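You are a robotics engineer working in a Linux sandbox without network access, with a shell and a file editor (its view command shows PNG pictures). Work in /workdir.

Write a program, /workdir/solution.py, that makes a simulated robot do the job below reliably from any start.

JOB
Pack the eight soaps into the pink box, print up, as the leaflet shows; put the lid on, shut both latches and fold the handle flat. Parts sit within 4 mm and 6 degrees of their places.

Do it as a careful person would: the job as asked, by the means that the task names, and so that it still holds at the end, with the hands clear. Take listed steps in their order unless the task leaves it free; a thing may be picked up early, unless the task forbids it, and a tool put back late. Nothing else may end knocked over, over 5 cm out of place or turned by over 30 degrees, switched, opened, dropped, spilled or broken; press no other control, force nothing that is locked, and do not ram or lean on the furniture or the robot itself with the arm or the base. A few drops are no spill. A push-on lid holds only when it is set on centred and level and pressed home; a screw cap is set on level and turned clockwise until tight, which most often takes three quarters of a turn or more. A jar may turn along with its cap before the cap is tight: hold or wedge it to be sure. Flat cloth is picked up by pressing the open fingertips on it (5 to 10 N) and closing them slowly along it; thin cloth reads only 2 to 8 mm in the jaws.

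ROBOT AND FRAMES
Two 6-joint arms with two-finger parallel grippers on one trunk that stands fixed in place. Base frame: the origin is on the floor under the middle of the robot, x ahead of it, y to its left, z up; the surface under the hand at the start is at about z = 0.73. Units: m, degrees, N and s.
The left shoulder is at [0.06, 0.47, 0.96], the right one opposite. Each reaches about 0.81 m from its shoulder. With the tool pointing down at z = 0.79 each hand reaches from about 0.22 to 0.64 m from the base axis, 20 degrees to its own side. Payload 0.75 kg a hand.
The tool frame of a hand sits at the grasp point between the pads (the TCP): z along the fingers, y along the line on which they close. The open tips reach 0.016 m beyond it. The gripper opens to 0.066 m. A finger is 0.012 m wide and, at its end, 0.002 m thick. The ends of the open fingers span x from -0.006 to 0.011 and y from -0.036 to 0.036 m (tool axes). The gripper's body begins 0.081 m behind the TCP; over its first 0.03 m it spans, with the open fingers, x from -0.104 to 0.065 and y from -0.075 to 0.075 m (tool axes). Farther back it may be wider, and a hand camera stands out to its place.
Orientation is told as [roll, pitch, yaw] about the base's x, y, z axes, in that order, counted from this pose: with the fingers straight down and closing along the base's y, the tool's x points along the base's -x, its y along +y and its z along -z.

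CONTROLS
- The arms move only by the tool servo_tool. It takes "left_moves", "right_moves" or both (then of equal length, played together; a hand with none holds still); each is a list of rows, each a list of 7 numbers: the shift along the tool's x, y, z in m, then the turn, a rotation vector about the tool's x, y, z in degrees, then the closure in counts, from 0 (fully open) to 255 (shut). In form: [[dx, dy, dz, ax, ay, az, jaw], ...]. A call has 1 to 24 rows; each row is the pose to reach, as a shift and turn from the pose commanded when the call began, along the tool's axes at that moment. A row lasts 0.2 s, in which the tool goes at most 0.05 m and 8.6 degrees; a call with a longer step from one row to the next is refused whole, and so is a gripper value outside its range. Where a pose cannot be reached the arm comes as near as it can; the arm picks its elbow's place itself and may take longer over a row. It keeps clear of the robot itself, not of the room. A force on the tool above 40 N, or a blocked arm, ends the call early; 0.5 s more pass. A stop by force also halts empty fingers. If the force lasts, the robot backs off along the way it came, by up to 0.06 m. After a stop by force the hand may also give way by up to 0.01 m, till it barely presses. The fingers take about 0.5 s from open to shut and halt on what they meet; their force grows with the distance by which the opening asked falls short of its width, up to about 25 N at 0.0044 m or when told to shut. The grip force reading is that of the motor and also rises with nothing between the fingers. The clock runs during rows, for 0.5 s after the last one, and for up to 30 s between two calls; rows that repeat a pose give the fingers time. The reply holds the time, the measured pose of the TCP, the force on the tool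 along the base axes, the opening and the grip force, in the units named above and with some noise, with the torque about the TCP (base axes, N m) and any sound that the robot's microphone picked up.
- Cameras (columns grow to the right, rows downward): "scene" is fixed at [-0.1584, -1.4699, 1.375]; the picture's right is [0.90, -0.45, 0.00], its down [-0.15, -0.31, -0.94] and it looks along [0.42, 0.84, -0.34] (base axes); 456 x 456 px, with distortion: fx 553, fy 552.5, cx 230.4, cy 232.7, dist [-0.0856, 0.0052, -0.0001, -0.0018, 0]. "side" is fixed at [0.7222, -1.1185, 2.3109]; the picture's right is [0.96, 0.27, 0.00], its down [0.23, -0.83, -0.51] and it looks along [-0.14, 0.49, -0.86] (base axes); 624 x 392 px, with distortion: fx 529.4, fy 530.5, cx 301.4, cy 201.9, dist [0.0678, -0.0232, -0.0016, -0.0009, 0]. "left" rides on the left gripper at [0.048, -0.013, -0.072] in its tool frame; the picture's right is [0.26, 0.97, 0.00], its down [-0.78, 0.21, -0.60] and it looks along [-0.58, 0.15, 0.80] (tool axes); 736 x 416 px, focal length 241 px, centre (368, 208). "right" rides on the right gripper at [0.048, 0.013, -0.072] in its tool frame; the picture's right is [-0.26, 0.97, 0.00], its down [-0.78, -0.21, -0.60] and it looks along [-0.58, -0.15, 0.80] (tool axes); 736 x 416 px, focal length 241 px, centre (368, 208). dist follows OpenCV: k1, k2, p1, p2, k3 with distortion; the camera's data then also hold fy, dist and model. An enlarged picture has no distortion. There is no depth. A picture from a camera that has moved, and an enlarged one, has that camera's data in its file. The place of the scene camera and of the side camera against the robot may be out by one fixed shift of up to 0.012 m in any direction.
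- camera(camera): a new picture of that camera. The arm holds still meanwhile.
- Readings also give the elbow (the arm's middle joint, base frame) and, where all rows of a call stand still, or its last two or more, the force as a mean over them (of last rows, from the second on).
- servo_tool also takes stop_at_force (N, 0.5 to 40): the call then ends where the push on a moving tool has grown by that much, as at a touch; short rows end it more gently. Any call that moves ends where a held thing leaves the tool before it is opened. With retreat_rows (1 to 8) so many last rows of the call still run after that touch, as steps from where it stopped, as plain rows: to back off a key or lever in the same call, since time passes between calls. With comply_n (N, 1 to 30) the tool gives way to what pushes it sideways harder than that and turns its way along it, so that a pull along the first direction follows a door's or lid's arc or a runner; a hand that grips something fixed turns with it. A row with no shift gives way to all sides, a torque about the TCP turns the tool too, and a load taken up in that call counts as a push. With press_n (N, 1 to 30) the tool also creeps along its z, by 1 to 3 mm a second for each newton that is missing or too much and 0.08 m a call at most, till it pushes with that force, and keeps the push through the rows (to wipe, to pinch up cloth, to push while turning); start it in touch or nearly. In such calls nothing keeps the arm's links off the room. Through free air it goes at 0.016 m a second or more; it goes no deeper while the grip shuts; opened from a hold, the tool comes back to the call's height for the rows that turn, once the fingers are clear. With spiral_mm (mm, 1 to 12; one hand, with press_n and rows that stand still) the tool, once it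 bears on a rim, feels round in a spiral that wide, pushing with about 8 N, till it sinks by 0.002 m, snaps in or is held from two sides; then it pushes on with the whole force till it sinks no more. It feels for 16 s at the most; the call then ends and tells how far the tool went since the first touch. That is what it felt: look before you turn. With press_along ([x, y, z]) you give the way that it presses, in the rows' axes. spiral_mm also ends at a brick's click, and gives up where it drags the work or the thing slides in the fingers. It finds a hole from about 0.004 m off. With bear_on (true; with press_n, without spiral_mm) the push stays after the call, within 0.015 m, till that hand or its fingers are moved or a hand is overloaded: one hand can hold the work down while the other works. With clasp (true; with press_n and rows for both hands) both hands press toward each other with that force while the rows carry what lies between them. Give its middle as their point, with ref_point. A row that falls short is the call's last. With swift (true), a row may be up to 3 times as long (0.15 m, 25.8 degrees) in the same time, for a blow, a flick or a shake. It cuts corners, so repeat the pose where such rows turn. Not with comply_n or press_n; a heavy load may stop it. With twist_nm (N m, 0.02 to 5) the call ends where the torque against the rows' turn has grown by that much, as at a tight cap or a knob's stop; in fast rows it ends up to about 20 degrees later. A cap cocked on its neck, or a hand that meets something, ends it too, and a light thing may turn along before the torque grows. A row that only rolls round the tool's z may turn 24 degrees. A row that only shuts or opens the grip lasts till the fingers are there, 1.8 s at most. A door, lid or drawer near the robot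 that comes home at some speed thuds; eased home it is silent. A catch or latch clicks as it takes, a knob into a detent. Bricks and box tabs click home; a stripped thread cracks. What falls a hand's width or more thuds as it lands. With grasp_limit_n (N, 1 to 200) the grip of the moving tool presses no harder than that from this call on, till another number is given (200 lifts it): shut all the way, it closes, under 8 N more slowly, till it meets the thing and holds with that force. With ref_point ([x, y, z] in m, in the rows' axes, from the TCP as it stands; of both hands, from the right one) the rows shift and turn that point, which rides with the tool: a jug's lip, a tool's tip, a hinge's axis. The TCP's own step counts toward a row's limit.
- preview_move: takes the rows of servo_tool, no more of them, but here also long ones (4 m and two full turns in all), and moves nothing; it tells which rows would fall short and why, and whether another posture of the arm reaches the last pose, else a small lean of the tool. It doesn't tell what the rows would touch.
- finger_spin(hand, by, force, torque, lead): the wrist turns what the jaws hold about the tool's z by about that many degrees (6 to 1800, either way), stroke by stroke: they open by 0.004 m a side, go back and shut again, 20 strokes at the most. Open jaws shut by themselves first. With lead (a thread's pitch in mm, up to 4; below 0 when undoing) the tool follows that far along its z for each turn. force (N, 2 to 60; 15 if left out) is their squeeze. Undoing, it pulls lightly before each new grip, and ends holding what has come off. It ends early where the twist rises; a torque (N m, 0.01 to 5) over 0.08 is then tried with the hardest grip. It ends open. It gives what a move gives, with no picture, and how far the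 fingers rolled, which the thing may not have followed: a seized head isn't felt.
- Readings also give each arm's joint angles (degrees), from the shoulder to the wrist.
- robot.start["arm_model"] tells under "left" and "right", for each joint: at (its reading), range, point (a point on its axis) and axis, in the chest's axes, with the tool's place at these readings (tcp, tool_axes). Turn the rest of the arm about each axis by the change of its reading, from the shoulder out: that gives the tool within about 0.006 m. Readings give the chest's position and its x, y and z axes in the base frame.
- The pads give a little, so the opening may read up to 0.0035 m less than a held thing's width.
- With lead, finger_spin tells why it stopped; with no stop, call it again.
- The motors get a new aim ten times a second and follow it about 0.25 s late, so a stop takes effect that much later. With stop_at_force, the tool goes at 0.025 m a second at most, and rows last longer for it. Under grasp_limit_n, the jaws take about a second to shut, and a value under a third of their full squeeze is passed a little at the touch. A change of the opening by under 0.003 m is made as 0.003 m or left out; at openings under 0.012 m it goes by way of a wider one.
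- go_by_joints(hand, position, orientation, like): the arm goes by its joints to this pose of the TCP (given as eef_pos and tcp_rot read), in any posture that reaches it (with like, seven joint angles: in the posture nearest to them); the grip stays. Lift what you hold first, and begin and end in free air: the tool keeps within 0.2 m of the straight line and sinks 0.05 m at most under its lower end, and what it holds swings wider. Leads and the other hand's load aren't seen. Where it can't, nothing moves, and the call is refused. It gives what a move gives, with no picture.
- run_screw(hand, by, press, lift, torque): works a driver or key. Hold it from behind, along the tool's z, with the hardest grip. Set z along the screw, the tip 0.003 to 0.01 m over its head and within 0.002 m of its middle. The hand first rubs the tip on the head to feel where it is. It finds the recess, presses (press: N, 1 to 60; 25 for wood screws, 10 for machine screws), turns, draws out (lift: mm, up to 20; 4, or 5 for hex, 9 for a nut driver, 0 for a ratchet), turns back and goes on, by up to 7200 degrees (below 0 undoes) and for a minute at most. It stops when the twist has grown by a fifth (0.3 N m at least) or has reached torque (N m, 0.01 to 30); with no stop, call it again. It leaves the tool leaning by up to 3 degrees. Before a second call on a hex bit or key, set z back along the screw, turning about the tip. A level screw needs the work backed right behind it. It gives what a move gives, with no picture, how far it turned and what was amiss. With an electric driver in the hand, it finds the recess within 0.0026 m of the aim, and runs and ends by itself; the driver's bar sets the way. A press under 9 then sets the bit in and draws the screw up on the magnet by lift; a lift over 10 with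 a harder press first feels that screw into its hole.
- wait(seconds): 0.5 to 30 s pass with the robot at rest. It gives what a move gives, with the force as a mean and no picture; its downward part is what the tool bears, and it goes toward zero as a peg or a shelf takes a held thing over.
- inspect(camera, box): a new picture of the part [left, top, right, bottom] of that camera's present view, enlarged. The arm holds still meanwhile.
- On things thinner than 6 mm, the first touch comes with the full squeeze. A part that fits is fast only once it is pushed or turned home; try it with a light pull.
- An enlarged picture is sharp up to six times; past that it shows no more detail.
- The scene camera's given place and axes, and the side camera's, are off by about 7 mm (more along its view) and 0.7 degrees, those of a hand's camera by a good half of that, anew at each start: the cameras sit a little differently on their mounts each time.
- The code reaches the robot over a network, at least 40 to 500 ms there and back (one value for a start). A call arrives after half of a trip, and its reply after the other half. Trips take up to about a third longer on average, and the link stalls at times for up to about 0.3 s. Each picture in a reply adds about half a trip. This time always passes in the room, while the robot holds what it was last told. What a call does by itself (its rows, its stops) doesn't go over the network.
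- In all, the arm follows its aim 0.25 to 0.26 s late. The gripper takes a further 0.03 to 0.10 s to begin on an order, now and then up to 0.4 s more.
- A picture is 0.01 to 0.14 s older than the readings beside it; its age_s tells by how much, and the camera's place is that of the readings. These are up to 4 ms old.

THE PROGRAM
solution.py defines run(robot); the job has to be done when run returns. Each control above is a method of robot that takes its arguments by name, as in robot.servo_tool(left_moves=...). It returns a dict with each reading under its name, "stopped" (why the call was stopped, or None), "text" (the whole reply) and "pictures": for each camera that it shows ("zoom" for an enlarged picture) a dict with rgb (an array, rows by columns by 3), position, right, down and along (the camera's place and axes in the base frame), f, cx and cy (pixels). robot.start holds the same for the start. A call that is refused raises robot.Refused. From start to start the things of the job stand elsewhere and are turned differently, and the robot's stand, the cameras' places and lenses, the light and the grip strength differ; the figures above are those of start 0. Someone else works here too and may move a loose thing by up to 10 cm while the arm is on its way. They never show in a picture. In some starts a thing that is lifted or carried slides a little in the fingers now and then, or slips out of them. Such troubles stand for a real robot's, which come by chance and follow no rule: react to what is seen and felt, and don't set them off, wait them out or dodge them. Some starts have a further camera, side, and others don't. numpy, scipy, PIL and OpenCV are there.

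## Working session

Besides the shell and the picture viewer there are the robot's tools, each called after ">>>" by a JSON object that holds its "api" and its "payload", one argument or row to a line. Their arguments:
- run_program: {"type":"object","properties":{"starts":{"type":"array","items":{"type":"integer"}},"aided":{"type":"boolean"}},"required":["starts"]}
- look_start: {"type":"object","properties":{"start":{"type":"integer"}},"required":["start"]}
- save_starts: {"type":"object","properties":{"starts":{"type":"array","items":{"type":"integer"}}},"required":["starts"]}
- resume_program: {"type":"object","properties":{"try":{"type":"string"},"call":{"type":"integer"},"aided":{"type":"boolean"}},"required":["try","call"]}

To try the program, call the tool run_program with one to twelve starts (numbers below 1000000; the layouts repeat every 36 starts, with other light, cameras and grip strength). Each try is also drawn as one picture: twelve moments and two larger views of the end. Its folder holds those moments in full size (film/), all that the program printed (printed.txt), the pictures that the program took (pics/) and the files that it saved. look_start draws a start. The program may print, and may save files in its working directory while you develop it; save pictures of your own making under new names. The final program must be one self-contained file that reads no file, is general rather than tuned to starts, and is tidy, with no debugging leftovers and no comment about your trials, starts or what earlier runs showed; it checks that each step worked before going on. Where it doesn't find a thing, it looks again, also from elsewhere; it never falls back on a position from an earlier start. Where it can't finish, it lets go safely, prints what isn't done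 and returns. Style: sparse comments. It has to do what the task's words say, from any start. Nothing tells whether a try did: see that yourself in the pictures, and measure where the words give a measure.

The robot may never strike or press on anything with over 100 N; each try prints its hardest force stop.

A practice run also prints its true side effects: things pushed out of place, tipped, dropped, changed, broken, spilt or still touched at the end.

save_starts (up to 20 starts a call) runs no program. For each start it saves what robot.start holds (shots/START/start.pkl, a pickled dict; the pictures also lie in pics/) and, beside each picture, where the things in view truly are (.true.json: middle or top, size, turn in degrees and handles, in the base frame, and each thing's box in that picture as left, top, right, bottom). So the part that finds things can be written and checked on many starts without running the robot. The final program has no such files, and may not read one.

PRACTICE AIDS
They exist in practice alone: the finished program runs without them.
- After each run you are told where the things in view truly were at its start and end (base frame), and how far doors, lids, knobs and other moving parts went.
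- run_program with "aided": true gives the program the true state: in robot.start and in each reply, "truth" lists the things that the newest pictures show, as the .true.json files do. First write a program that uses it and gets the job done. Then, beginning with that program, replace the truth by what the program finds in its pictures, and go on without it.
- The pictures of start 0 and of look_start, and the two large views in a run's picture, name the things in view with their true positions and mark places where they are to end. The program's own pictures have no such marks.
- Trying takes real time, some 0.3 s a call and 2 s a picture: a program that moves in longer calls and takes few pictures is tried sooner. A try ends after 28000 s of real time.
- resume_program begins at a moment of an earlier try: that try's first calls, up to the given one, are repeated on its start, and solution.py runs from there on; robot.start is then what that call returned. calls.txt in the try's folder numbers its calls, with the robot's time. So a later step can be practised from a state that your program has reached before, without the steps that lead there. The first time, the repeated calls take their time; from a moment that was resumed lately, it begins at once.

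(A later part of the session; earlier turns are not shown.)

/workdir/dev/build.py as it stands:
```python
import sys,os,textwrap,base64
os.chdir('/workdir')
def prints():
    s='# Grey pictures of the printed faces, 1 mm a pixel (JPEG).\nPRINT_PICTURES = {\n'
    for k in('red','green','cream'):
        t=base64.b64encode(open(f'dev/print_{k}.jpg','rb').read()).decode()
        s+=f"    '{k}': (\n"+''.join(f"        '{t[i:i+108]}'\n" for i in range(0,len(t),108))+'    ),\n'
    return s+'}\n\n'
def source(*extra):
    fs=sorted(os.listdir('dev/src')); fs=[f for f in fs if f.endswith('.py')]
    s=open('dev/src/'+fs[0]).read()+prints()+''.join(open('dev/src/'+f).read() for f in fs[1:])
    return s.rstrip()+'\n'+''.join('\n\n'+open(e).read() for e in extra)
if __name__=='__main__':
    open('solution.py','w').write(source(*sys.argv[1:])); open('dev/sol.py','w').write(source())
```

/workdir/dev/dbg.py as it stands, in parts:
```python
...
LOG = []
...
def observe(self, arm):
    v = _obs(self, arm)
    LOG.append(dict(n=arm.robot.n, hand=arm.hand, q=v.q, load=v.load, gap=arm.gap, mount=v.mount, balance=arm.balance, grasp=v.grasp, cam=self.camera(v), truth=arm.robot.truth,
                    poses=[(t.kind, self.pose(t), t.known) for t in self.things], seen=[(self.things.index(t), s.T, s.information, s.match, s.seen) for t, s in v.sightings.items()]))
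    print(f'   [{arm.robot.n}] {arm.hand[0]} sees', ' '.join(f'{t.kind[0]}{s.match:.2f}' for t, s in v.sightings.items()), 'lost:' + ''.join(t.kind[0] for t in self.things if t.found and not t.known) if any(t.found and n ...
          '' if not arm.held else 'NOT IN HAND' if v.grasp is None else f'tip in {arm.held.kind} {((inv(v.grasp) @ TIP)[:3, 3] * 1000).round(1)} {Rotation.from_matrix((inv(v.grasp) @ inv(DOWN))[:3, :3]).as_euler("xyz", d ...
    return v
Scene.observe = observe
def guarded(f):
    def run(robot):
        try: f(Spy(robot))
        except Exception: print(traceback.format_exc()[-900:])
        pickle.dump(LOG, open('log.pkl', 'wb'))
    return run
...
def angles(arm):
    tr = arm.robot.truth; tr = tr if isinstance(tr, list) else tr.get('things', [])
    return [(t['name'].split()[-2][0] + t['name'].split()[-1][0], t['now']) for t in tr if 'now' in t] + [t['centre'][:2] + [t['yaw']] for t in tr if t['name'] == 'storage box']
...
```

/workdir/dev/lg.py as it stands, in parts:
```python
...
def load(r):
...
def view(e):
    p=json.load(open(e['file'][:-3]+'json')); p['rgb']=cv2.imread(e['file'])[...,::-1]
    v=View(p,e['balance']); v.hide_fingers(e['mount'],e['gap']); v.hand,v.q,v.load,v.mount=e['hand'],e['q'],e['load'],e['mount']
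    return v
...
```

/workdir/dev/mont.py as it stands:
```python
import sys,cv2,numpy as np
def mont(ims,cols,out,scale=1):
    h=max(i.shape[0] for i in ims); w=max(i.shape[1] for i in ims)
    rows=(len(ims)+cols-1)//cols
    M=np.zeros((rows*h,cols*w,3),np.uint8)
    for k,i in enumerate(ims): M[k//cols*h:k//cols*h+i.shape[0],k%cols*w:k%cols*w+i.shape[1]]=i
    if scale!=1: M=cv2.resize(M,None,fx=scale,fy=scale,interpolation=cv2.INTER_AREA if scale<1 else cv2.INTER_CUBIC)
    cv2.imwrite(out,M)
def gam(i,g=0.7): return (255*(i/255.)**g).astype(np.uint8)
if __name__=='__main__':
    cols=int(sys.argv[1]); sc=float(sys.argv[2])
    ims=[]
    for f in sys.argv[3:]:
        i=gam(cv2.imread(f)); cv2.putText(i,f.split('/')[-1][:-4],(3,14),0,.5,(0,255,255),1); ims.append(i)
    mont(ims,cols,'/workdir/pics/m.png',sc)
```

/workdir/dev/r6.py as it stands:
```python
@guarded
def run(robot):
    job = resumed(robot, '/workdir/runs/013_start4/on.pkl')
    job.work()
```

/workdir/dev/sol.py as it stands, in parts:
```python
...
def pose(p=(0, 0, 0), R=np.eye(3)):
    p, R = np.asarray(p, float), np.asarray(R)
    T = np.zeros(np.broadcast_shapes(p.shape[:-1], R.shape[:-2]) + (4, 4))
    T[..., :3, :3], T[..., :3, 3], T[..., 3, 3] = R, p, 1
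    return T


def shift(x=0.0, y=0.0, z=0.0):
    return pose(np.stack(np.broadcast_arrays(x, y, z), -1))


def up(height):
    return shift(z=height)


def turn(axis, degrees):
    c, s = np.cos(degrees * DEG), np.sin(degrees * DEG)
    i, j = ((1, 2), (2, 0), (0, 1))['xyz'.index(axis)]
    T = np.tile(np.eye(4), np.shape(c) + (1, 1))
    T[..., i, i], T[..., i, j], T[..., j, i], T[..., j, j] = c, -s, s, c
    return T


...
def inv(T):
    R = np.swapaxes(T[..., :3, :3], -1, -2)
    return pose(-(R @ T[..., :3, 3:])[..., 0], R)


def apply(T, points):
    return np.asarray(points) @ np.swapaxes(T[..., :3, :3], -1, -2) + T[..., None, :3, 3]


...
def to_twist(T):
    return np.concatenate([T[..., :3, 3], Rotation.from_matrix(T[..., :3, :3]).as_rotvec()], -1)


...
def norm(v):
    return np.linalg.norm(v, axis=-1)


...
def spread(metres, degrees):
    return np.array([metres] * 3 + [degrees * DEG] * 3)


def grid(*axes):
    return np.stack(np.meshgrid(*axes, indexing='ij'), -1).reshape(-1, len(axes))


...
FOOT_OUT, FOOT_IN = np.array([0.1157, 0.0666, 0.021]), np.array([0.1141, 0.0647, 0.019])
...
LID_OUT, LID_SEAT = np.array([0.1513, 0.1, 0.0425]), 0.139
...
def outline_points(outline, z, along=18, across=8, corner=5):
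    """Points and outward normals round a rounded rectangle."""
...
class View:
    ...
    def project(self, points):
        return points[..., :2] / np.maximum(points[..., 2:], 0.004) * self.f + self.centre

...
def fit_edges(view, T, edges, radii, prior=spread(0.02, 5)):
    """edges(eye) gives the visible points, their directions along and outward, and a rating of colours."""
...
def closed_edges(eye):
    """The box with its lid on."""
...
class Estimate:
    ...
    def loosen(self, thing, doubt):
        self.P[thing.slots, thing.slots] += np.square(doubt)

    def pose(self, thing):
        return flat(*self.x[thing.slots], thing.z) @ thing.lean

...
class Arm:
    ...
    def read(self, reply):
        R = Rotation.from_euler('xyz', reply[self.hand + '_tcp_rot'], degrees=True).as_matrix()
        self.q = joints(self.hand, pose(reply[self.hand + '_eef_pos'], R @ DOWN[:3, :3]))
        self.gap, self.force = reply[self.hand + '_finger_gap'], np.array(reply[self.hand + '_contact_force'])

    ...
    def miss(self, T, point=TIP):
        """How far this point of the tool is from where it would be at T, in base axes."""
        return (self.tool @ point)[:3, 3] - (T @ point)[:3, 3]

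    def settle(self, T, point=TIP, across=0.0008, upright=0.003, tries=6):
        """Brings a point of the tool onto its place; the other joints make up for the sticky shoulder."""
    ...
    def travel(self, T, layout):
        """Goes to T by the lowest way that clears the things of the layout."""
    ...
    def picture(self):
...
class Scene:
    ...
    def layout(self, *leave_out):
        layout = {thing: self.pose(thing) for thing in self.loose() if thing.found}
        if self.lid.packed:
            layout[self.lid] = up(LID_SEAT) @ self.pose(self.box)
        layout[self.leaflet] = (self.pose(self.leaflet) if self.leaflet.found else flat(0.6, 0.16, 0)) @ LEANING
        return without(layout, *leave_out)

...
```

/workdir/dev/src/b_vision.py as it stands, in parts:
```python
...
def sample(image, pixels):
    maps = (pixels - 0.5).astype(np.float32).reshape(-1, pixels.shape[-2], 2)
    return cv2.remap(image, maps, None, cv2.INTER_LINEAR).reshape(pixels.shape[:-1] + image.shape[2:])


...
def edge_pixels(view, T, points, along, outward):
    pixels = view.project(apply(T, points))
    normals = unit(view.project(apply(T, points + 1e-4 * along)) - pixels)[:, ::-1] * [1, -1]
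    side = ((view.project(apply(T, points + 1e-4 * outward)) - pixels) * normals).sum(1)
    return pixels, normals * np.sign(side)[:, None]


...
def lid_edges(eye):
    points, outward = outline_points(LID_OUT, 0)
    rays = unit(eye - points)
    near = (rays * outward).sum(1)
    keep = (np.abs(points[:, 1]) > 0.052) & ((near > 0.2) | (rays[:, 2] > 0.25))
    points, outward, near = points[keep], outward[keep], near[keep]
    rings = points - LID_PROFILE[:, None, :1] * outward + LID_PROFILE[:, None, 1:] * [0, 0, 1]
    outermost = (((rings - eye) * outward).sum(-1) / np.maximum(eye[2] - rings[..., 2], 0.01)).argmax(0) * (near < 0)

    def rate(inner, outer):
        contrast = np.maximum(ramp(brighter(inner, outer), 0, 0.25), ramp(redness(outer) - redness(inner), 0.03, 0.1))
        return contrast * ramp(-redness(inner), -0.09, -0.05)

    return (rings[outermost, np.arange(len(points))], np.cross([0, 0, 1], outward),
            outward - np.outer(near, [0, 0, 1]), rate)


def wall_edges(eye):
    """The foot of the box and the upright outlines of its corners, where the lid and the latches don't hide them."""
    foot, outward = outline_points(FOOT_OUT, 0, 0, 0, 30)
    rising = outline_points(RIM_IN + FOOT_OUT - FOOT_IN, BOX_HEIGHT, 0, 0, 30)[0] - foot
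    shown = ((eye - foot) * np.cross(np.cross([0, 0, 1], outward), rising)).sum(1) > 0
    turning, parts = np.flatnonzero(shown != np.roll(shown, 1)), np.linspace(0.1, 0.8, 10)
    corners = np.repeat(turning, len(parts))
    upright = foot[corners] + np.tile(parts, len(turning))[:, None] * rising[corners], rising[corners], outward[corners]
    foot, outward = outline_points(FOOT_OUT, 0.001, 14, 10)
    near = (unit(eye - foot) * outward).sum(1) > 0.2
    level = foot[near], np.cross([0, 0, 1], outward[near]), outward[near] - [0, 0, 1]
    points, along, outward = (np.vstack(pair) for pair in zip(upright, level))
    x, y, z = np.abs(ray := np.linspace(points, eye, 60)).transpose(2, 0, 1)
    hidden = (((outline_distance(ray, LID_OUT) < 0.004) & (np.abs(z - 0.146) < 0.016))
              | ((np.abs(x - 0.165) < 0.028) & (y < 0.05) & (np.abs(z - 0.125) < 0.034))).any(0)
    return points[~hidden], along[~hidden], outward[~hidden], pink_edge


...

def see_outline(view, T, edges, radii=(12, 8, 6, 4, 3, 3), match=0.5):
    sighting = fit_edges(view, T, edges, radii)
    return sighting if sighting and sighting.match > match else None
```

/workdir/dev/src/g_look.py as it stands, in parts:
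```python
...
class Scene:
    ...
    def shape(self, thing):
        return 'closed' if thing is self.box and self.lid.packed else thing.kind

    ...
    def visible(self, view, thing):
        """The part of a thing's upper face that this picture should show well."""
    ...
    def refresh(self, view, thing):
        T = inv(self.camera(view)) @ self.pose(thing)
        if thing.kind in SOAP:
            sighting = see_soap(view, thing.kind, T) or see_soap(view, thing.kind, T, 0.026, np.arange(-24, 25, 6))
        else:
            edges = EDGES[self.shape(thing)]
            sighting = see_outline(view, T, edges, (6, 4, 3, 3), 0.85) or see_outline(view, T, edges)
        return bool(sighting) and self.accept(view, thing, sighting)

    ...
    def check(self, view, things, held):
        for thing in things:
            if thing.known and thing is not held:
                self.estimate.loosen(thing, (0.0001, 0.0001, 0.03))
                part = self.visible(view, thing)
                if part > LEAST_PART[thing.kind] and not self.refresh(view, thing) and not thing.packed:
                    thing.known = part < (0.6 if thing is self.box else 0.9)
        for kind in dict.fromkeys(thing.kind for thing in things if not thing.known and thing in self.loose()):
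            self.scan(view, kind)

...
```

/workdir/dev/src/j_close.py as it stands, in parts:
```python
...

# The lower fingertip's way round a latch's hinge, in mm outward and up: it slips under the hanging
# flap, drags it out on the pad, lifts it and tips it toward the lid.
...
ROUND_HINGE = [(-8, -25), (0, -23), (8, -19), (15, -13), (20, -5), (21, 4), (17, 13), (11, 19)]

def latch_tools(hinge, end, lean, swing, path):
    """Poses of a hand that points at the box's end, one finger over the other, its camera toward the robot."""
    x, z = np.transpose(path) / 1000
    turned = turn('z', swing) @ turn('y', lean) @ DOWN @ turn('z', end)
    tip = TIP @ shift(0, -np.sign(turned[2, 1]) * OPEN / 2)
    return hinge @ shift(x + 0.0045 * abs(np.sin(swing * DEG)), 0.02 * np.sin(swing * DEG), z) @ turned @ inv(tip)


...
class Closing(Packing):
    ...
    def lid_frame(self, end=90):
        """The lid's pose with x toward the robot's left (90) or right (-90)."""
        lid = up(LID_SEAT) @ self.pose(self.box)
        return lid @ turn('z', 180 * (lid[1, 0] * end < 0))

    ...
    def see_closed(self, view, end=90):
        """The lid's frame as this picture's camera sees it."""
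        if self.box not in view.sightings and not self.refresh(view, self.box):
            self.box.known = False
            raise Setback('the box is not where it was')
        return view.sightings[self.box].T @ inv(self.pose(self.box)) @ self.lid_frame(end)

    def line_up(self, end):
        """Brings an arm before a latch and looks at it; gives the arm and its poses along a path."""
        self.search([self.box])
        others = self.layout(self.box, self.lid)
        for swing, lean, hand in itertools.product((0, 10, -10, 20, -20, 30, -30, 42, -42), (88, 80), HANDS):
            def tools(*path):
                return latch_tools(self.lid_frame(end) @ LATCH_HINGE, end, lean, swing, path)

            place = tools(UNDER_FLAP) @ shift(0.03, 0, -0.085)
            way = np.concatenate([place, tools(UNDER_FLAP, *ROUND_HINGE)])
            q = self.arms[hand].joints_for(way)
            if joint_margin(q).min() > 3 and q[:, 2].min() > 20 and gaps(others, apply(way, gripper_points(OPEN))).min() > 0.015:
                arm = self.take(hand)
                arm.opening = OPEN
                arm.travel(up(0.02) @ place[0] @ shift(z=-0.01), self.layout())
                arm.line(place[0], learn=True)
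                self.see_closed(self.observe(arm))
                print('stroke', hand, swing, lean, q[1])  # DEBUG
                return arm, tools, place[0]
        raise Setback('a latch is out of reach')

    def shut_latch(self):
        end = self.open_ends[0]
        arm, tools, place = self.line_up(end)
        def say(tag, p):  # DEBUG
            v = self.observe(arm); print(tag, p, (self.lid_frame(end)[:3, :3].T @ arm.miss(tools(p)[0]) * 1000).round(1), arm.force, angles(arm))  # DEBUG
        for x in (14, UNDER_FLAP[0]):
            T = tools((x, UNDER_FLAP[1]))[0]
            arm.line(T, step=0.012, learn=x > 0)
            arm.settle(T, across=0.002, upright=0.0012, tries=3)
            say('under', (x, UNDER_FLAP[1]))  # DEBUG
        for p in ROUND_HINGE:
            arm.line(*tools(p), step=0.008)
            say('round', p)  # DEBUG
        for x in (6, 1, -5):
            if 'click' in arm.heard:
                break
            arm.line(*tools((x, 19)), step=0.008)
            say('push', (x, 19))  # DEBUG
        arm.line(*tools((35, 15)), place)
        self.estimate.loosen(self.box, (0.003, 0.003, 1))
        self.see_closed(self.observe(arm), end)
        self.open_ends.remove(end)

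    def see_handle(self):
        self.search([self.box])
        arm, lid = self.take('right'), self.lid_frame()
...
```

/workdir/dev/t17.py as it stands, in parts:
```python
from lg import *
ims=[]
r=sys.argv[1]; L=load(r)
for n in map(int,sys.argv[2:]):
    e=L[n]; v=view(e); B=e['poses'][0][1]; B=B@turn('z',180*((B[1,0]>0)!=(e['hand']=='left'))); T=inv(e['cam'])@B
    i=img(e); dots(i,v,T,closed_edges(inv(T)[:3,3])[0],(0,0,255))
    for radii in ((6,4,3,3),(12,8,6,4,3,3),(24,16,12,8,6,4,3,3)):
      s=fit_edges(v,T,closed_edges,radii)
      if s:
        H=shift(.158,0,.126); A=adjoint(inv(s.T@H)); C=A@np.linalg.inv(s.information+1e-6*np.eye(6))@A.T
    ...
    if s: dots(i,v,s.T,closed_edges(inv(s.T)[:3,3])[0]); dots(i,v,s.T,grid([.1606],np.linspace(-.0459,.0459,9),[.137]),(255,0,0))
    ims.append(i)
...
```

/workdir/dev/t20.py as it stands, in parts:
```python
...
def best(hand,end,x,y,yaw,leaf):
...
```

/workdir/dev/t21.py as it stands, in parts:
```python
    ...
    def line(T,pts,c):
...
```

```bash
cd /workdir && cat > dev/sub.py <<'EOF'
def sub(p, *pairs):
    p='/workdir/dev/'+p; s=open(p).read()
    for a,b in pairs:
        assert s.count(a)==1,(p,a,s.count(a)); s=s.replace(a,b)
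    open(p,'w').write(s)
def span(p,a,b,new):
    p='/workdir/dev/'+p; s=open(p).read(); i=s.index(a); j=s.index(b,i) if b else len(s)
    open(p,'w').write(s[:i]+new+s[j:])
EOF
cd dev && python - <<'EOF'
from sub import *
sub('src/b_vision.py',("def see_outline(",'''def search_outline(view, T, edges, reach=54):
    """T shifted across the picture to where the edges fit best."""
    points, along, outward, rate = edges(inv(T)[:3, 3])
    if not len(points):
        return T
    pixels, normals = edge_pixels(view, T, points, along, outward)
    shifts = grid(*[np.arange(-reach, reach + 1, 3)] * 2)
    pixels, across = pixels[:, None] + shifts, 5 * normals[:, None]
    score = rate(sample(view.rgb, pixels - across), sample(view.rgb, pixels + across)) * sample(view.free, pixels)
    return shift(*shifts[score.sum(0).argmax()] * np.median(apply(T, points)[:, 2]) / view.f) @ T


def see_outline('''))
sub('src/g_look.py',("""            sighting = see_outline(view, T, edges, (6, 4, 3, 3), 0.85) or see_outline(view, T, edges)
""","""            sighting = (see_outline(view, T, edges, (6, 4, 3, 3), 0.85) or see_outline(view, T, edges, match=0.7)
                        or see_outline(view, search_outline(view, T, edges), edges))
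"""),
("""                part = self.visible(view, thing)
""","""                part = 0.5 if self.shape(thing) == 'closed' else self.visible(view, thing)
"""))
span('src/j_close.py',"# The lower fingertip's way","def latch_tools",'''# The lower fingertip's ways round a latch's hinge, in mm outward and up. Its pad first drags the hanging
# flap out by its end, then gets under it, lifts it and tips it toward the lid.
BEFORE_FLAP, UNDER_FLAP = (14, -33), (-3, -33)
DRAG_OUT = [(-3, -24), (7, -22), (16, -17), (22, -25), BEFORE_FLAP]
LIFT = [(0, -23), (9, -17), (16, -8), (19, 4), (16, 13), (11, 18)]


''')
sub('src/j_close.py',("tools(UNDER_FLAP, *ROUND_HINGE)","tools(UNDER_FLAP, *LIFT)"),
("        if self.box not in view.sightings and not self.refresh(view, self.box):","        if self.box not in view.sightings:"),
("""                self.see_closed(self.observe(arm))
""","""                view = self.observe(arm); print('surprise', self.estimate.surprise)  # DEBUG
                self.see_closed(view)
"""))
span('src/j_close.py',"        def say(tag, p)","        self.estimate.loosen(self.box, (0.003",'''        def say(tag, p):  # DEBUG
            LOG.append(dict(n=arm.robot.n + 1, hand=arm.hand, cam=arm.tool @ arm.mount, mount=arm.mount, gap=arm.gap, q=arm.q, load=0, balance=arm.balance, poses=[(0, self.pose(self.box))]))  # DEBUG
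            arm.picture(); print(tag, p, (self.lid_frame(end)[:3, :3].T @ arm.miss(tools(p)[0]) * 1000).round(1), arm.force, (arm.command - arm.q).round(1), angles(arm))  # DEBUG
        def trace(*path):
            for p in path:
                T = tools(p)[0]
                for _ in range(2):
                    arm.line(T, step=0.012, learn=True)
                    say('at', p)  # DEBUG
                    if norm(arm.miss(T)) < 0.005:
                        break
        trace((20, -45), BEFORE_FLAP)
        for way in (DRAG_OUT, LIFT):
            arm.settle(tools(BEFORE_FLAP)[0], across=0.002, upright=0.0015, tries=3)
            trace(UNDER_FLAP, *way)
        for x in (6, 1, -5):
            if 'click' in arm.heard:
                break
            arm.line(*tools((x, 18)), step=0.008)
            say('push', (x, 18))  # DEBUG
        arm.line(*tools((35, 15)), place)
''')
s=open('dbg.py').read()
s=s.replace("def guarded(f):",'''GO = []
_go = Arm.go
def go(self, way, step=0.02, learn=True):
    q0, c0 = self.q, self.command
    _go(self, way, step, learn)
    GO.append(dict(n=self.robot.n, hand=self.hand, q0=q0, c0=c0, way=np.array(way), command=self.command, q=self.q, load=self.load, learn=learn, step=step, force=self.force))
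Arm.go = go
def guarded(f):''').replace("pickle.dump(LOG, open('log.pkl', 'wb'))","pickle.dump(LOG, open('log.pkl', 'wb')); pickle.dump(GO, open('go.pkl', 'wb'))")
open('dbg.py','w').write(s)
EOF
cd ..; python dev/build.py dev/dbg.py dev/r6.py; cd dev; sed -i 's/s=fit_edges(v,T,closed_edges,radii)/s=fit_edges(v,search_outline(v,T,closed_edges),closed_edges,radii)/' t17.py; python t17.py 018 4 9 14 45 50 59
```

```text
018 4 6 0.88 0.74 [14.3 -5.4 -6.3  0.2  0.2  0.1] sd [13.7  2.2  2.6  0.6  3.8  1.2] tilt 0.3
018 4 12 0.92 0.74 [17.  -5.1 -5.9  0.1  1.   0.2] sd [7.7 1.5 1.7 0.4 2.1 1. ] tilt 1.0
018 4 24 0.92 0.74 [ 8.1 -6.2 -7.1  0.5 -1.5 -0.1] sd [12.8  2.1  2.1  0.4  3.5  1.3] tilt 1.6
018 9 6 0.93 0.77 [12.5 -5.  -5.9  0.1  0.5  0.3] sd [5.1 1.2 1.4 0.3 1.3 1. ] tilt 0.5
018 9 12 0.89 0.77 [10.9 -5.2 -6.   0.2  0.   0.2] sd [11.   1.6  2.   0.4  3.   1.1] tilt 0.2
018 9 24 0.93 0.77 [13.3 -5.  -5.6  0.1  0.7  0.3] sd [7.2 1.3 1.6 0.3 1.9 1. ] tilt 0.7
018 14 6 0.93 0.78 [ 6.3 -5.9 -6.1  0.5 -1.1  0.1] sd [9.1 1.6 1.5 0.3 2.5 1.1] tilt 1.2
018 14 12 0.93 0.77 [12.3 -5.3 -5.5  0.1  0.7  0.2] sd [5.2 1.3 1.4 0.3 1.4 1. ] tilt 0.7
018 14 24 0.93 0.77 [12.3 -5.3 -5.5  0.1  0.6  0.2] sd [5.2 1.3 1.4 0.3 1.4 1. ] tilt 0.7
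018 45 6 0.82 0.82 [-23.5  -0.5  12.3   0.2  -4.9   0.5] sd [4.3 1.6 0.7 0.3 1.6 1.5] tilt 4.9
018 45 12 0.82 0.82 [-23.5  -0.6  12.3   0.2  -4.9   0.5] sd [4.3 1.6 0.7 0.3 1.6 1.5] tilt 4.9
018 45 24 0.97 0.82 [-19.   -0.7   1.    0.3   1.3  -0.2] sd [4.7 1.5 0.7 0.3 1.4 1.3] tilt 1.3
018 50 6 0.73 0.75 [ 1.8 22.6 24.1 -1.5  2.3 -1.5] sd [ 6.8 14.8  5.7  3.8  4.6  6.5] tilt 2.8
018 50 12 0.83 0.75 [ 4.  26.  22.8 -2.2  3.6 -0.2] sd [2.7 2.5 1.  0.7 1.1 1.3] tilt 4.2
018 50 24 0.83 0.75 [ 4.  25.9 22.8 -2.2  3.6 -0.2] sd [2.7 2.5 1.  0.7 1.1 1.3] tilt 4.2
018 59 6 0.71 0.78 [-3.6 22.1 23.3 -2.2  3.7 -0.6] sd [3.  2.4 1.  0.7 1.1 1.5] tilt 4.3
018 59 12 0.71 0.78 [-3.6 22.1 23.3 -2.2  3.7 -0.6] sd [3.  2.4 1.  0.6 1.1 1.5] tilt 4.3
018 59 24 0.71 0.78 [-3.6 22.1 23.3 -2.2  3.7 -0.6] sd [3.  2.4 1.  0.6 1.1 1.5] tilt 4.3
```

View /workdir/pics/m.png

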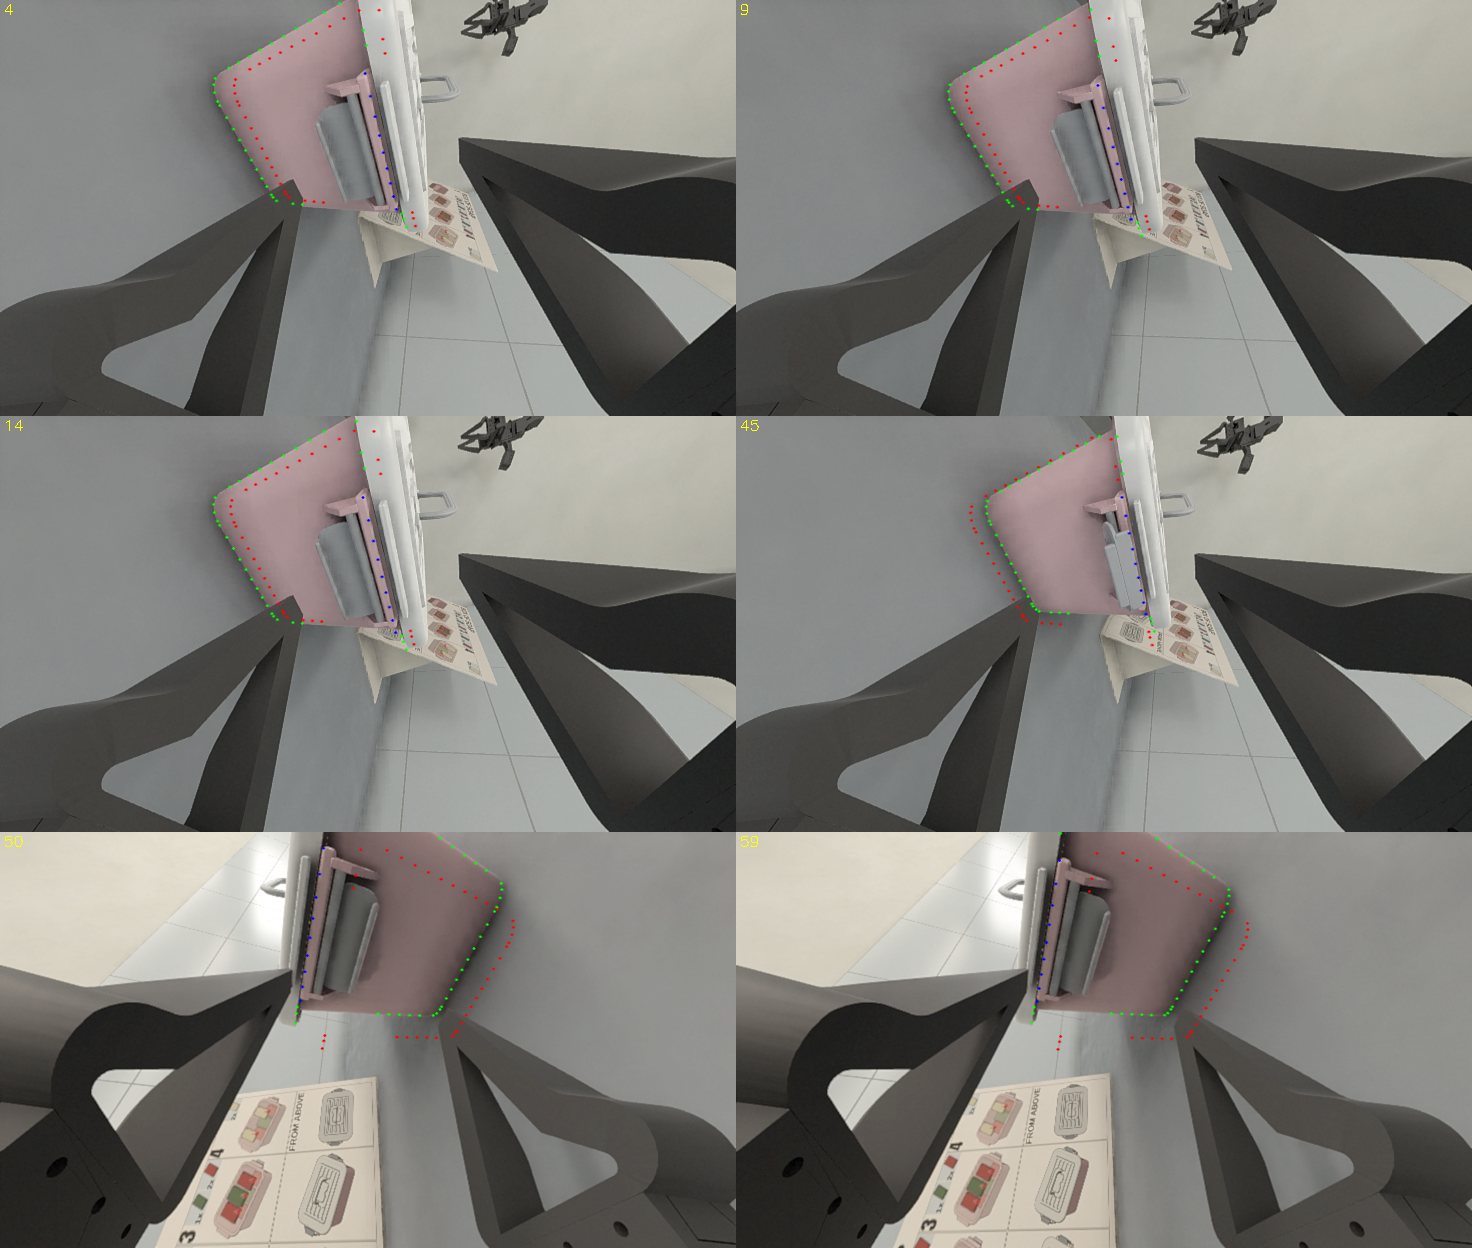

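```bash
cd /workdir/dev && python - <<'EOF'
from sub import *
sub('src/b_vision.py',
("""              | ((np.abs(x - 0.165) < 0.028) & (y < 0.05) & (np.abs(z - 0.125) < 0.034))).any(0)""",
"""              | ((np.abs(x - 0.165) < 0.024) & (y < 0.035) & (np.abs(z - 0.126) < 0.031))
              | ((x < 0.165) & (y < 0.049) & (np.abs(z - 0.128) < 0.012))).any(0)"""),
("np.linspace(points, eye, 60)","np.linspace(points, eye, 80)"),
("outline_points(FOOT_OUT, 0.001, 14, 10)","outline_points(FOOT_OUT, 0.001, 8, 4, 2)"),
("    points, outward = outline_points(LID_OUT, 0)\n","    points, outward = outline_points(LID_OUT, 0, corner=8)\n"))
sub('src/j_close.py',("""            place = tools(UNDER_FLAP) @ shift(0.03, 0, -0.085)
            way = np.concatenate([place, tools(UNDER_FLAP, *LIFT)])
""","""            places = up(np.array([0.11, 0])) @ tools(UNDER_FLAP) @ shift(0.03, 0, -0.075)
            way = np.concatenate([places, tools(UNDER_FLAP, *LIFT)])
"""),
("""                arm.travel(up(0.02) @ place[0] @ shift(z=-0.01), self.layout())
                arm.line(place[0], learn=True)
                view = self.observe(arm); print('surprise', self.estimate.surprise)  # DEBUG
                self.see_closed(view)
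                print('stroke', hand, swing, lean, q[1])  # DEBUG
                return arm, tools, place[0]
""","""                for place in places:
                    arm.travel(place, self.layout())
                    a = inv(self.pose(self.box)) @ arm.tool  # DEBUG
                    view = self.observe(arm); print('surprise', self.estimate.surprise, (to_twist(inv(a) @ inv(self.pose(self.box)) @ arm.tool) / spread(.001, 1)).round(1))  # DEBUG
                    self.see_closed(view)
                print('stroke', hand, swing, lean, q[2])  # DEBUG
                return arm, tools, place
"""))
EOF
cd ..; python dev/build.py dev/dbg.py dev/r6.py; cd dev;  python t17.py 018 4 45 50 | grep ' 12 '
```

```text
018 4 12 0.86 0.73 [15.6 -5.7 -6.5 -0.   0.6 -0.4] sd [5.  2.2 1.2 0.4 1.5 1.7] tilt 0.6
018 45 12 0.79 0.82 [-14.    3.7  15.6   0.6  -1.7   5.5] sd [7.3 1.6 0.5 0.4 2.8 2.3] tilt 1.8
018 50 12 0.61 0.66 [-1.1 20.1 25.5 -0.9  0.8 -2.3] sd [ 6.7 13.4  5.6  3.2  4.7  6.1] tilt 1.2
```

>>> {"api": "resume_program", "payload": {
  "try": "013_start4",
  "call": 423,
  "aided": true
}}

```text
start 4: the program ran to its end; ended at 876 s after 140 calls; force stops 0; side effects: none; picture: runs/019_start4/film.png
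truly, at the start (base frame, m): storage box middle [0.468, -0.27, 0.805], turned 104.0 degrees; soap pack middle [0.291, 0.196, 0.747], turned -96.0 degrees; soap pack middle [0.477, -0.015, 0.747], turned -96.0 degrees; soap pack middle [0.586, 0.16, 0.745], turned -129.0 degrees; soap pack middle [0.302, 0.013, 0.752], turned 83.0 degrees; soap pack middle [0.482, 0.163, 0.752], turned -90.0 degrees; soap pack middle [0.386, 0.005, 0.747], turned -88.0 degrees; soap pack middle [0.581, 0.008, 0.747], turned -103.0 degrees; soap pack middle [0.378, 0.165, 0.745], turned -95.0 degrees; soap box lid middle [0.467, -0.631, 0.741], turned -176.0 degrees; pink box left latch middle [0.506, -0.421, 0.841], turned to 168.0 degrees (shut 0.0, open 168.0); soap lid carry handle middle [0.467, -0.631, 0.773], turned to 90.0 degrees (shut 0.0, open 90.0)
truly, at the end (base frame, m): storage box middle [0.471, -0.279, 0.805], turned 103.0 degrees; soap box lid middle [0.469, -0.278, 0.88], turned 103.0 degrees; pink box left latch middle [0.509, -0.438, 0.87], turned to 0.0 degrees (shut 0.0, open 168.0); soap lid carry handle middle [0.473, -0.277, 0.912], turned to 81.3 degrees (shut 0.0, open 90.0)
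truly, parts that move: pink box left latch turns from 0 (shut) to 168 (open) degrees: 168 at the start, -0 to 168 on the way, 0 at the end; soap lid carry handle turns from 0 (shut) to 90 (open) degrees: 90 at the start, 81.3 to 90 on the way, 81.3 at the end; pink box right latch turns from 0 (shut) to 168 (open) degrees: 167.9 at the start, -0 to 168 on the way, 44.3 at the end
104.0]]
at (0, -23) [0.8 0.4 0.2] [ 1.9 -4.7 -2.9] [-0.3  2.2  0.2 -0.8  0.1  0.2] [('rl', 164.1), ('ch', 81.3), ('ll', 0.0), [0.468, -0.27, 104.0]]
at (9, -17) [ 1.5  0.9 -2.4] [ 1.7 -2.1 -4.5] [-0.3  2.3  0.1 -1.1  0.8  0.4] [('rl', 148.2), ('ch', 81.3), ('ll', 0.0), [0.468, -0.27, 104.0]]
at (16, -8) [ 3.   0.6 -4.6] [ 1.5 -2.  -5.5] [-0.3  2.3 -0.3 -0.8  0.9  0.1] [('rl', 123.3), ('ch', 81.3), ('ll', 0.0), [0.468, -0.27, 104.0]]
at (16, -8) [ 1.5  0.5 -5.6] [-4.1  5.9  0.1] [-0.5  0.1 -0.6 -1.1  0.3  0.2] [('rl', 127.5), ('ch', 81.3), ('ll', 0.0), [0.468, -0.27, 104.0]]
at (19, 4) [ 1.3 -2.5  1.5] [ 0.3  2.4 -3. ] [-0.5  2.  -0.1 -1.   0.7  0.3] [('rl', 80.3), ('ch', 81.3), ('ll', 0.0), [0.47, -0.274, 103.0]]
at (16, 13) [ 0.3 -3.4  6.5] [-0.6  1.6 -1.8] [-0.8  2.  -0.1 -0.9  0.3  0.5] [('rl', 47.5), ('ch', 81.3), ('ll', 0.0), [0.47, -0.275, 103.0]]
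at (16, 13) [-0.1 -2.4  6.7] [1.5 2.3 1.3] [-0.9 -0.2  0.3 -0.9  0.1  0.2] [('rl', 47.7), ('ch', 81.3), ('ll', 0.0), [0.47, -0.275, 103.0]]
at (11, 18) [ 1.5 -2.8  3.3] [-3.8  9.7  6.4] [-1.1 -0.4 -0.1 -0.8 -0.   0.6] [('rl', 42.5), ('ch', 81.3), ('ll', 0.0), [0.471, -0.276, 103.0]]
push (6, 18) [ 0.3 -2.6  9.1] [-1.3  8.   8.3] [-1.2 -0.9  0.  -0.3 -0.2  0.4] [('rl', 22.7), ('ch', 81.3), ('ll', 0.0), [0.471, -0.277, 103.0]]
push (1, 18) [ 0.9 -2.8 10.9] [-4.  10.2  8.5] [-1.3 -1.1 -0.1 -0.6 -0.3  0.7] [('rl', 17.0), ('ch', 81.3), ('ll', 0.0), [0.471, -0.279, 103.0]]
   [119] ! heard: click
push (-5, 18) [-0.1 -2.7 16.3] [-4.2 11.5 11. ] [-1.3 -1.4  0.1 -0.4 -0.5  0.7] [('rl', -0.0), ('ch', 81.3), ('ll', 0.0), [0.471, -0.279, 103.0]]
   [124] l sees b0.79  
-- checkpoint 124 cpu 3 wall 118
   [128] r sees b1.00  
handle None [('ch', 81.3), ('ll', 0.0), ('rl', 44.3), [0.471, -0.279, 103.0]]
Setback: the handle is not seen
   [130] r sees b1.00  
handle None [('ch', 81.3), ('ll', 0.0), ('rl', 44.3), [0.471, -0.279, 103.0]]
Setback: the handle is not seen
   [132] r sees b1.00  
handle None [('ch', 81.3), ('ll', 0.0), ('rl', 44.3), [0.471, -0.279, 103.0]]
Setback: the handle is not seen
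   [134] r sees b1.00  
handle None [('ch', 81.3), ('ll', 0.0), ('rl', 44.3), [0.471, -0.279, 103.0]]
Setback: the handle is not seen
   [136] r sees b1.00  
handle None [('ch', 81.3), ('ll', 0.0), ('rl', 44.3), [0.471, -0.279, 103.0]]
Setback: the handle is not seen
   [138] r sees b1.00  
handle None [('ch', 81.3), ('ll', 0.0), ('rl', 44.3), [0.471, -0.279, 103.0]]
Setback: the handle is not seen
Not done: folding the handle
```

```bash
cd /workdir && head -62 runs/019_start4/printed.txt | sed "s/('ch', 81.[34]), //; s/, 104.0//" | cut -c1-170; cd dev; python t17.py 019 3 5 124 128 >/dev/null
```

```text
   [3] r sees b0.84  
surprise 24.396668184184335 [-3.4  5.4 13.1 -0.8  0.2  0.6]
   [5] r sees b0.81  
surprise 9.815688397404237 [ 0.1  2.5  0.6  0.1 -0.3 -0. ]
stroke right -10 88 [-19.4063  23.1632  68.7452  75.9752 105.3209 -43.167 ]
at (20, -45) [-3.   1.2  0.1] [-4.   2.1  1.3] [ 0.2  0.8  1.1 -0.2 -0.7 -0.8] [('ll', 167.9), [0.468, -0.27]]
at (14, -33) [-3.  -1.6 -9.3] [ 4.3 -2.9 -3.2] [ 0.   3.1  1.7 -0.2 -0.7 -0.8] [('ll', 167.9), [0.468, -0.27]]
at (14, -33) [ 0.1 -1.2 -1.6] [ 3.7 -1.9 -3.2] [-0.3  2.7  1.2 -0.2 -0.4 -0.7] [('ll', 167.9), [0.468, -0.27]]
at (-3, -33) [ 0.1  0.9 -1.8] [ 2.  -1.  -2.7] [ 0.1  2.9  1.5 -0.2 -0.5 -0.6] [('ll', 167.9), [0.468, -0.27]]
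at (-3, -24) [-0.2 -0.1 -2.1] [ 4.9 -1.5 -4. ] [ 0.1  3.2  1.8 -0.  -0.2 -0.4] [('ll', 168.0), [0.468, -0.27]]
at (7, -22) [ 2.8 -0.8 -1.8] [-1.9  1.   0.2] [ 0.   1.   1.2 -0.4 -0.2 -0.5] [('ll', 139.2), [0.468, -0.27]]
at (16, -17) [ 0.5 -0.4 -1.4] [-1.2 -1.4 -2.9] [ 0.1  3.1  1.3  0.1 -0.2 -0.7] [('ll', 129.4), [0.468, -0.27]]
at (22, -25) [-1.1  0.9  1.1] [-4.2  1.7  1.3] [-0.1  1.   1.4 -0.7 -0.2 -0.9] [('ll', 125.1), [0.468, -0.27]]
at (14, -33) [ 0.8 -1.   1.9] [-0.2 -0.2  1. ] [ 0.3  0.8  1.7 -0.5 -0.8 -0.7] [('ll', 125.1), [0.468, -0.27]]
at (-3, -33) [0.6 0.6 0.2] [ 4.2 -2.  -3.4] [ 0.3  3.   1.5 -0.2 -0.7 -0.9] [('ll', 125.1), [0.468, -0.27]]
at (0, -23) [ 0.3 -1.2 -2. ] [ 5.  -1.7 -3.9] [ 0.   3.   1.4 -0.3 -0.1 -0.3] [('ll', 120.3), [0.468, -0.27]]
at (9, -17) [ 0.6 -0.4  0.9] [-0.3  1.2 -2.3] [ 0.   3.   1.6 -0.1 -0.5 -0.8] [('ll', 94.3), [0.468, -0.27]]
at (16, -8) [-0.9 -0.4 -1.9] [-0.4  0.2 -2.5] [-0.   3.3  1.4 -0.2 -0.4 -0.6] [('ll', 79.0), [0.468, -0.27]]
at (19, 4) [-0.6  0.3 -0.2] [ 3.8 -0.2 -3. ] [-0.1  2.9  1.2 -0.2 -0.2 -0.3] [('ll', 49.1), [0.468, -0.27]]
at (16, 13) [-1.6  0.   0.2] [ 4.  -2.5 -2.1] [ 0.1  2.9  1.4 -0.1 -0.2 -0.7] [('ll', 26.2), [0.468, -0.27]]
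at (11, 18) [ 0.4  0.7 -0.7] [ 4.  -2.6 -2.8] [ 0.2  3.1  1.8 -0.1 -0.7 -0.9] [('ll', 12.7), [0.468, -0.27]]
   [40] ! heard: click
push (6, 18) [ 1.3  0.3 -0.1] [ 6.1 -4.2 -3.6] [ 0.4  2.9  1.7 -0.1 -0.4 -0.6] [('ll', -0.0), [0.468, -0.27]]
   [43] r sees b0.95  
-- checkpoint 43 cpu 1 wall 40
   [46] l sees   
surprise 56.77495819396078 [ 0.1  0.3 -0.4  0.  -0.  -0.1]
Setback: the box is not where it was
   [49] r sees b1.00  
   [53] l sees b0.95  
surprise 5.27585152123007 [-15.4  16.8  -0.4  -3.4  -2.   -2.1]
   [56] l sees b0.78  
surprise 2.81154719616865 [ 0.2  0.  -2.  -0.1  0.4 -0.2]
stroke left 0 88 [ -48.9429   19.3956   63.7467 -140.5835   46.8062   57.927 ]
at (20, -45) [ 0.7  2.5 -3.9] [-2.8  2.9  2.6] [-0.5 -0.3 -0.  -0.8  0.4  0.3] [('rl', 167.9), ('ll', 0.0), [0.468, -0.27]]
at (14, -33) [  4.2   0.4 -12.8] [ 0.   1.3 -3.1] [-0.7  2.  -0.4 -1.1  0.1  0.3] [('rl', 167.9), ('ll', 0.0), [0.468, -0.27]]
at (14, -33) [ 1.6  0.9 -3.3] [-0.3  0.8 -1.7] [-0.7  2.  -0.5 -1.3  0.2  0.2] [('rl', 167.9), ('ll', 0.0), [0.468, -0.27]]
at (-3, -33) [ 1.2  1.9 -0.9] [-2.4  4.3  2.7] [-0.5 -0.5 -0.9 -0.3  0.1 -0.3] [('rl', 167.9), ('ll', 0.0), [0.468, -0.27]]
at (-3, -24) [-1.5 -3.4  1.1] [-0.4 -0.6 -2.3] [-0.1  2.3 -0.  -1.   0.8  0.5] [('rl', 168.0), ('ll', 0.0), [0.468, -0.27]]
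at (7, -22) [ 2.  -1.1 -1.8] [ 3.5 -4.3 -2.8] [-0.1  2.2  0.6 -0.6  0.9  0.3] [('rl', 164.1), ('ll', 0.0), [0.468, -0.27]]
at (16, -17) [ 1.9  0.2 -0.2] [ 3.4 -4.3 -3.3] [-0.1  2.2  0.4 -0.7  0.7  0.3] [('rl', 164.1), ('ll', 0.0), [0.468, -0.27]]
at (22, -25) [ 3.2 -0.7 -2.5] [ 1.3 -0.8  1.6] [-0.3 -0.5  0.1 -0.6  0.7  0. ] [('rl', 164.1), ('ll', 0.0), [0.468, -0.27]]
at (14, -33) [ 0.7  2.8 -0.3] [-1.9  3.4  1. ] [-0.4 -0.4 -0.8 -0.5  0.1  0. ] [('rl', 164.1), ('ll', 0.0), [0.468, -0.27]]
at (-3, -33) [ 0.4  0.2 -0.8] [-3.1  4.7  1.6] [-0.5 -0.2 -0.6 -0.2 -0.  -0.5] [('rl', 164.1), ('ll', 0.0), [0.468, -0.27]]
at (0, -23) [0.8 0.4 0.2] [ 1.9 -4.7 -2.9] [-0.3  2.2  0.2 -0.8  0.1  0.2] [('rl', 164.1), ('ll', 0.0), [0.468, -0.27]]
at (9, -17) [ 1.5  0.9 -2.4] [ 1.7 -2.1 -4.5] [-0.3  2.3  0.1 -1.1  0.8  0.4] [('rl', 148.2), ('ll', 0.0), [0.468, -0.27]]
at (16, -8) [ 3.   0.6 -4.6] [ 1.5 -2.  -5.5] [-0.3  2.3 -0.3 -0.8  0.9  0.1] [('rl', 123.3), ('ll', 0.0), [0.468, -0.27]]
at (16, -8) [ 1.5  0.5 -5.6] [-4.1  5.9  0.1] [-0.5  0.1 -0.6 -1.1  0.3  0.2] [('rl', 127.5), ('ll', 0.0), [0.468, -0.27]]
at (19, 4) [ 1.3 -2.5  1.5] [ 0.3  2.4 -3. ] [-0.5  2.  -0.1 -1.   0.7  0.3] [('rl', 80.3), ('ll', 0.0), [0.47, -0.274, 103.0]]
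at (16, 13) [ 0.3 -3.4  6.5] [-0.6  1.6 -1.8] [-0.8  2.  -0.1 -0.9  0.3  0.5] [('rl', 47.5), ('ll', 0.0), [0.47, -0.275, 103.0]]
at (16, 13) [-0.1 -2.4  6.7] [1.5 2.3 1.3] [-0.9 -0.2  0.3 -0.9  0.1  0.2] [('rl', 47.7), ('ll', 0.0), [0.47, -0.275, 103.0]]
at (11, 18) [ 1.5 -2.8  3.3] [-3.8  9.7  6.4] [-1.1 -0.4 -0.1 -0.8 -0.   0.6] [('rl', 42.5), ('ll', 0.0), [0.471, -0.276, 103.0]]
push (6, 18) [ 0.3 -2.6  9.1] [-1.3  8.   8.3] [-1.2 -0.9  0.  -0.3 -0.2  0.4] [('rl', 22.7), ('ll', 0.0), [0.471, -0.277, 103.0]]
push (1, 18) [ 0.9 -2.8 10.9] [-4.  10.2  8.5] [-1.3 -1.1 -0.1 -0.6 -0.3  0.7] [('rl', 17.0), ('ll', 0.0), [0.471, -0.279, 103.0]]
   [119] ! heard: click
push (-5, 18) [-0.1 -2.7 16.3] [-4.2 11.5 11. ] [-1.3 -1.4  0.1 -0.4 -0.5  0.7] [('rl', -0.0), ('ll', 0.0), [0.471, -0.279, 103.0]]
   [124] l sees b0.79  
-- checkpoint 124 cpu 3 wall 118
   [128] r sees b1.00  
handle None [('ll', 0.0), ('rl', 44.3), [0.471, -0.279, 103.0]]
Setback: the handle is not seen
   [130] r sees b1.00  
```

```bash
cd /workdir/dev && cat > t22.py <<'EOF'
from lg import *
ims=[]
r=sys.argv[1]; L=load(r)
for n in map(int,sys.argv[2:]):
    e=L[n]; v=view(e); B=e['poses'][0][1]; B=B@turn('z',180*((B[1,0]>0)!=(e['hand']=='left'))); T=inv(e['cam'])@B
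    k=2; x0,y0=(130 if e['hand']=='right' else 226),0
    i=cv2.resize(gam(cv2.imread(e['file']),0.6)[y0:y0+290,x0:x0+380],None,fx=k,fy=k,interpolation=cv2.INTER_CUBIC)
    def pts(T,p,c):
        for u in (v.project(apply(T,p))-[x0,y0])*k:
            if np.abs(u).max()<3000: cv2.circle(i,tuple(np.round((u-.5)*16).astype(int)),20,c,-1,cv2.LINE_AA,4)
    pts(T,closed_edges(inv(T)[:3,3])[0],(0,0,255))
    s=fit_edges(v,search_outline(v,T,closed_edges),closed_edges,(12,8,6,4,3,3))
    if s:
        H=shift(.158,0,.126); print(n,round(s.match,2),(to_twist(inv(T@H)@s.T@H)/spread(.001,1)).round(1),'eye',inv(s.T)[:3,3])
        pts(s.T,closed_edges(inv(s.T)[:3,3])[0],(0,255,0))
    pts(T,grid([.1606],np.linspace(-.0459,.0459,9),[.137]),(255,0,0))
    for sd in(1,-1): pts(inv(e['mount']),np.array([[-.0011,sd*e['gap']/2,.0156],[.0079,sd*e['gap']/2,.0156]]),(255,255,0))
    ims.append(i)
mont(ims,2,'/workdir/pics/m.png',1)
EOF
python -c "
from lg import *
print(list(load('019')))"; python t22.py 019 3 5 53 56 62 124
```

```text
[3, 5, 7, 9, 11, 14, 16, 18, 20, 22, 24, 27, 29, 31, 33, 35, 37, 39, 41, 43, 46, 49, 53, 56, 58, 61, 64, 68, 71, 74, 77, 80, 83, 87, 90, 93, 96, 99, 102, 105, 108, 111, 114, 117, 120, 124, 128, 130, 132, 134, 136, 138]
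3 1.0 [ 0.9 -0.1 -0.8  0.2  0.3  0.1] eye [ 0.2868 -0.0954  0.2574]
5 0.5 [ 7.8 -5.7 -0.5 -0.2  2.4 -1.3] eye [ 0.2934 -0.0875  0.1533]
53 0.95 [ 0.1  0.4 -0.  -0.1 -0.   0.2] eye [0.3182 0.0607 0.2428]
56 0.78 [ 0.2  0.6 -0.2 -0.1  0.2  0.6] eye [0.3191 0.0656 0.1447]Traceback (most recent call last):
  File "/workdir/dev/t22.py", line 5, in <module>
    e=L[n]; v=view(e); B=e['poses'][0][1]; B=B@turn('z',180*((B[1,0]>0)!=(e['hand']=='left'))); T=inv(e['cam'])@B
      ~^^^
KeyError: 62
```

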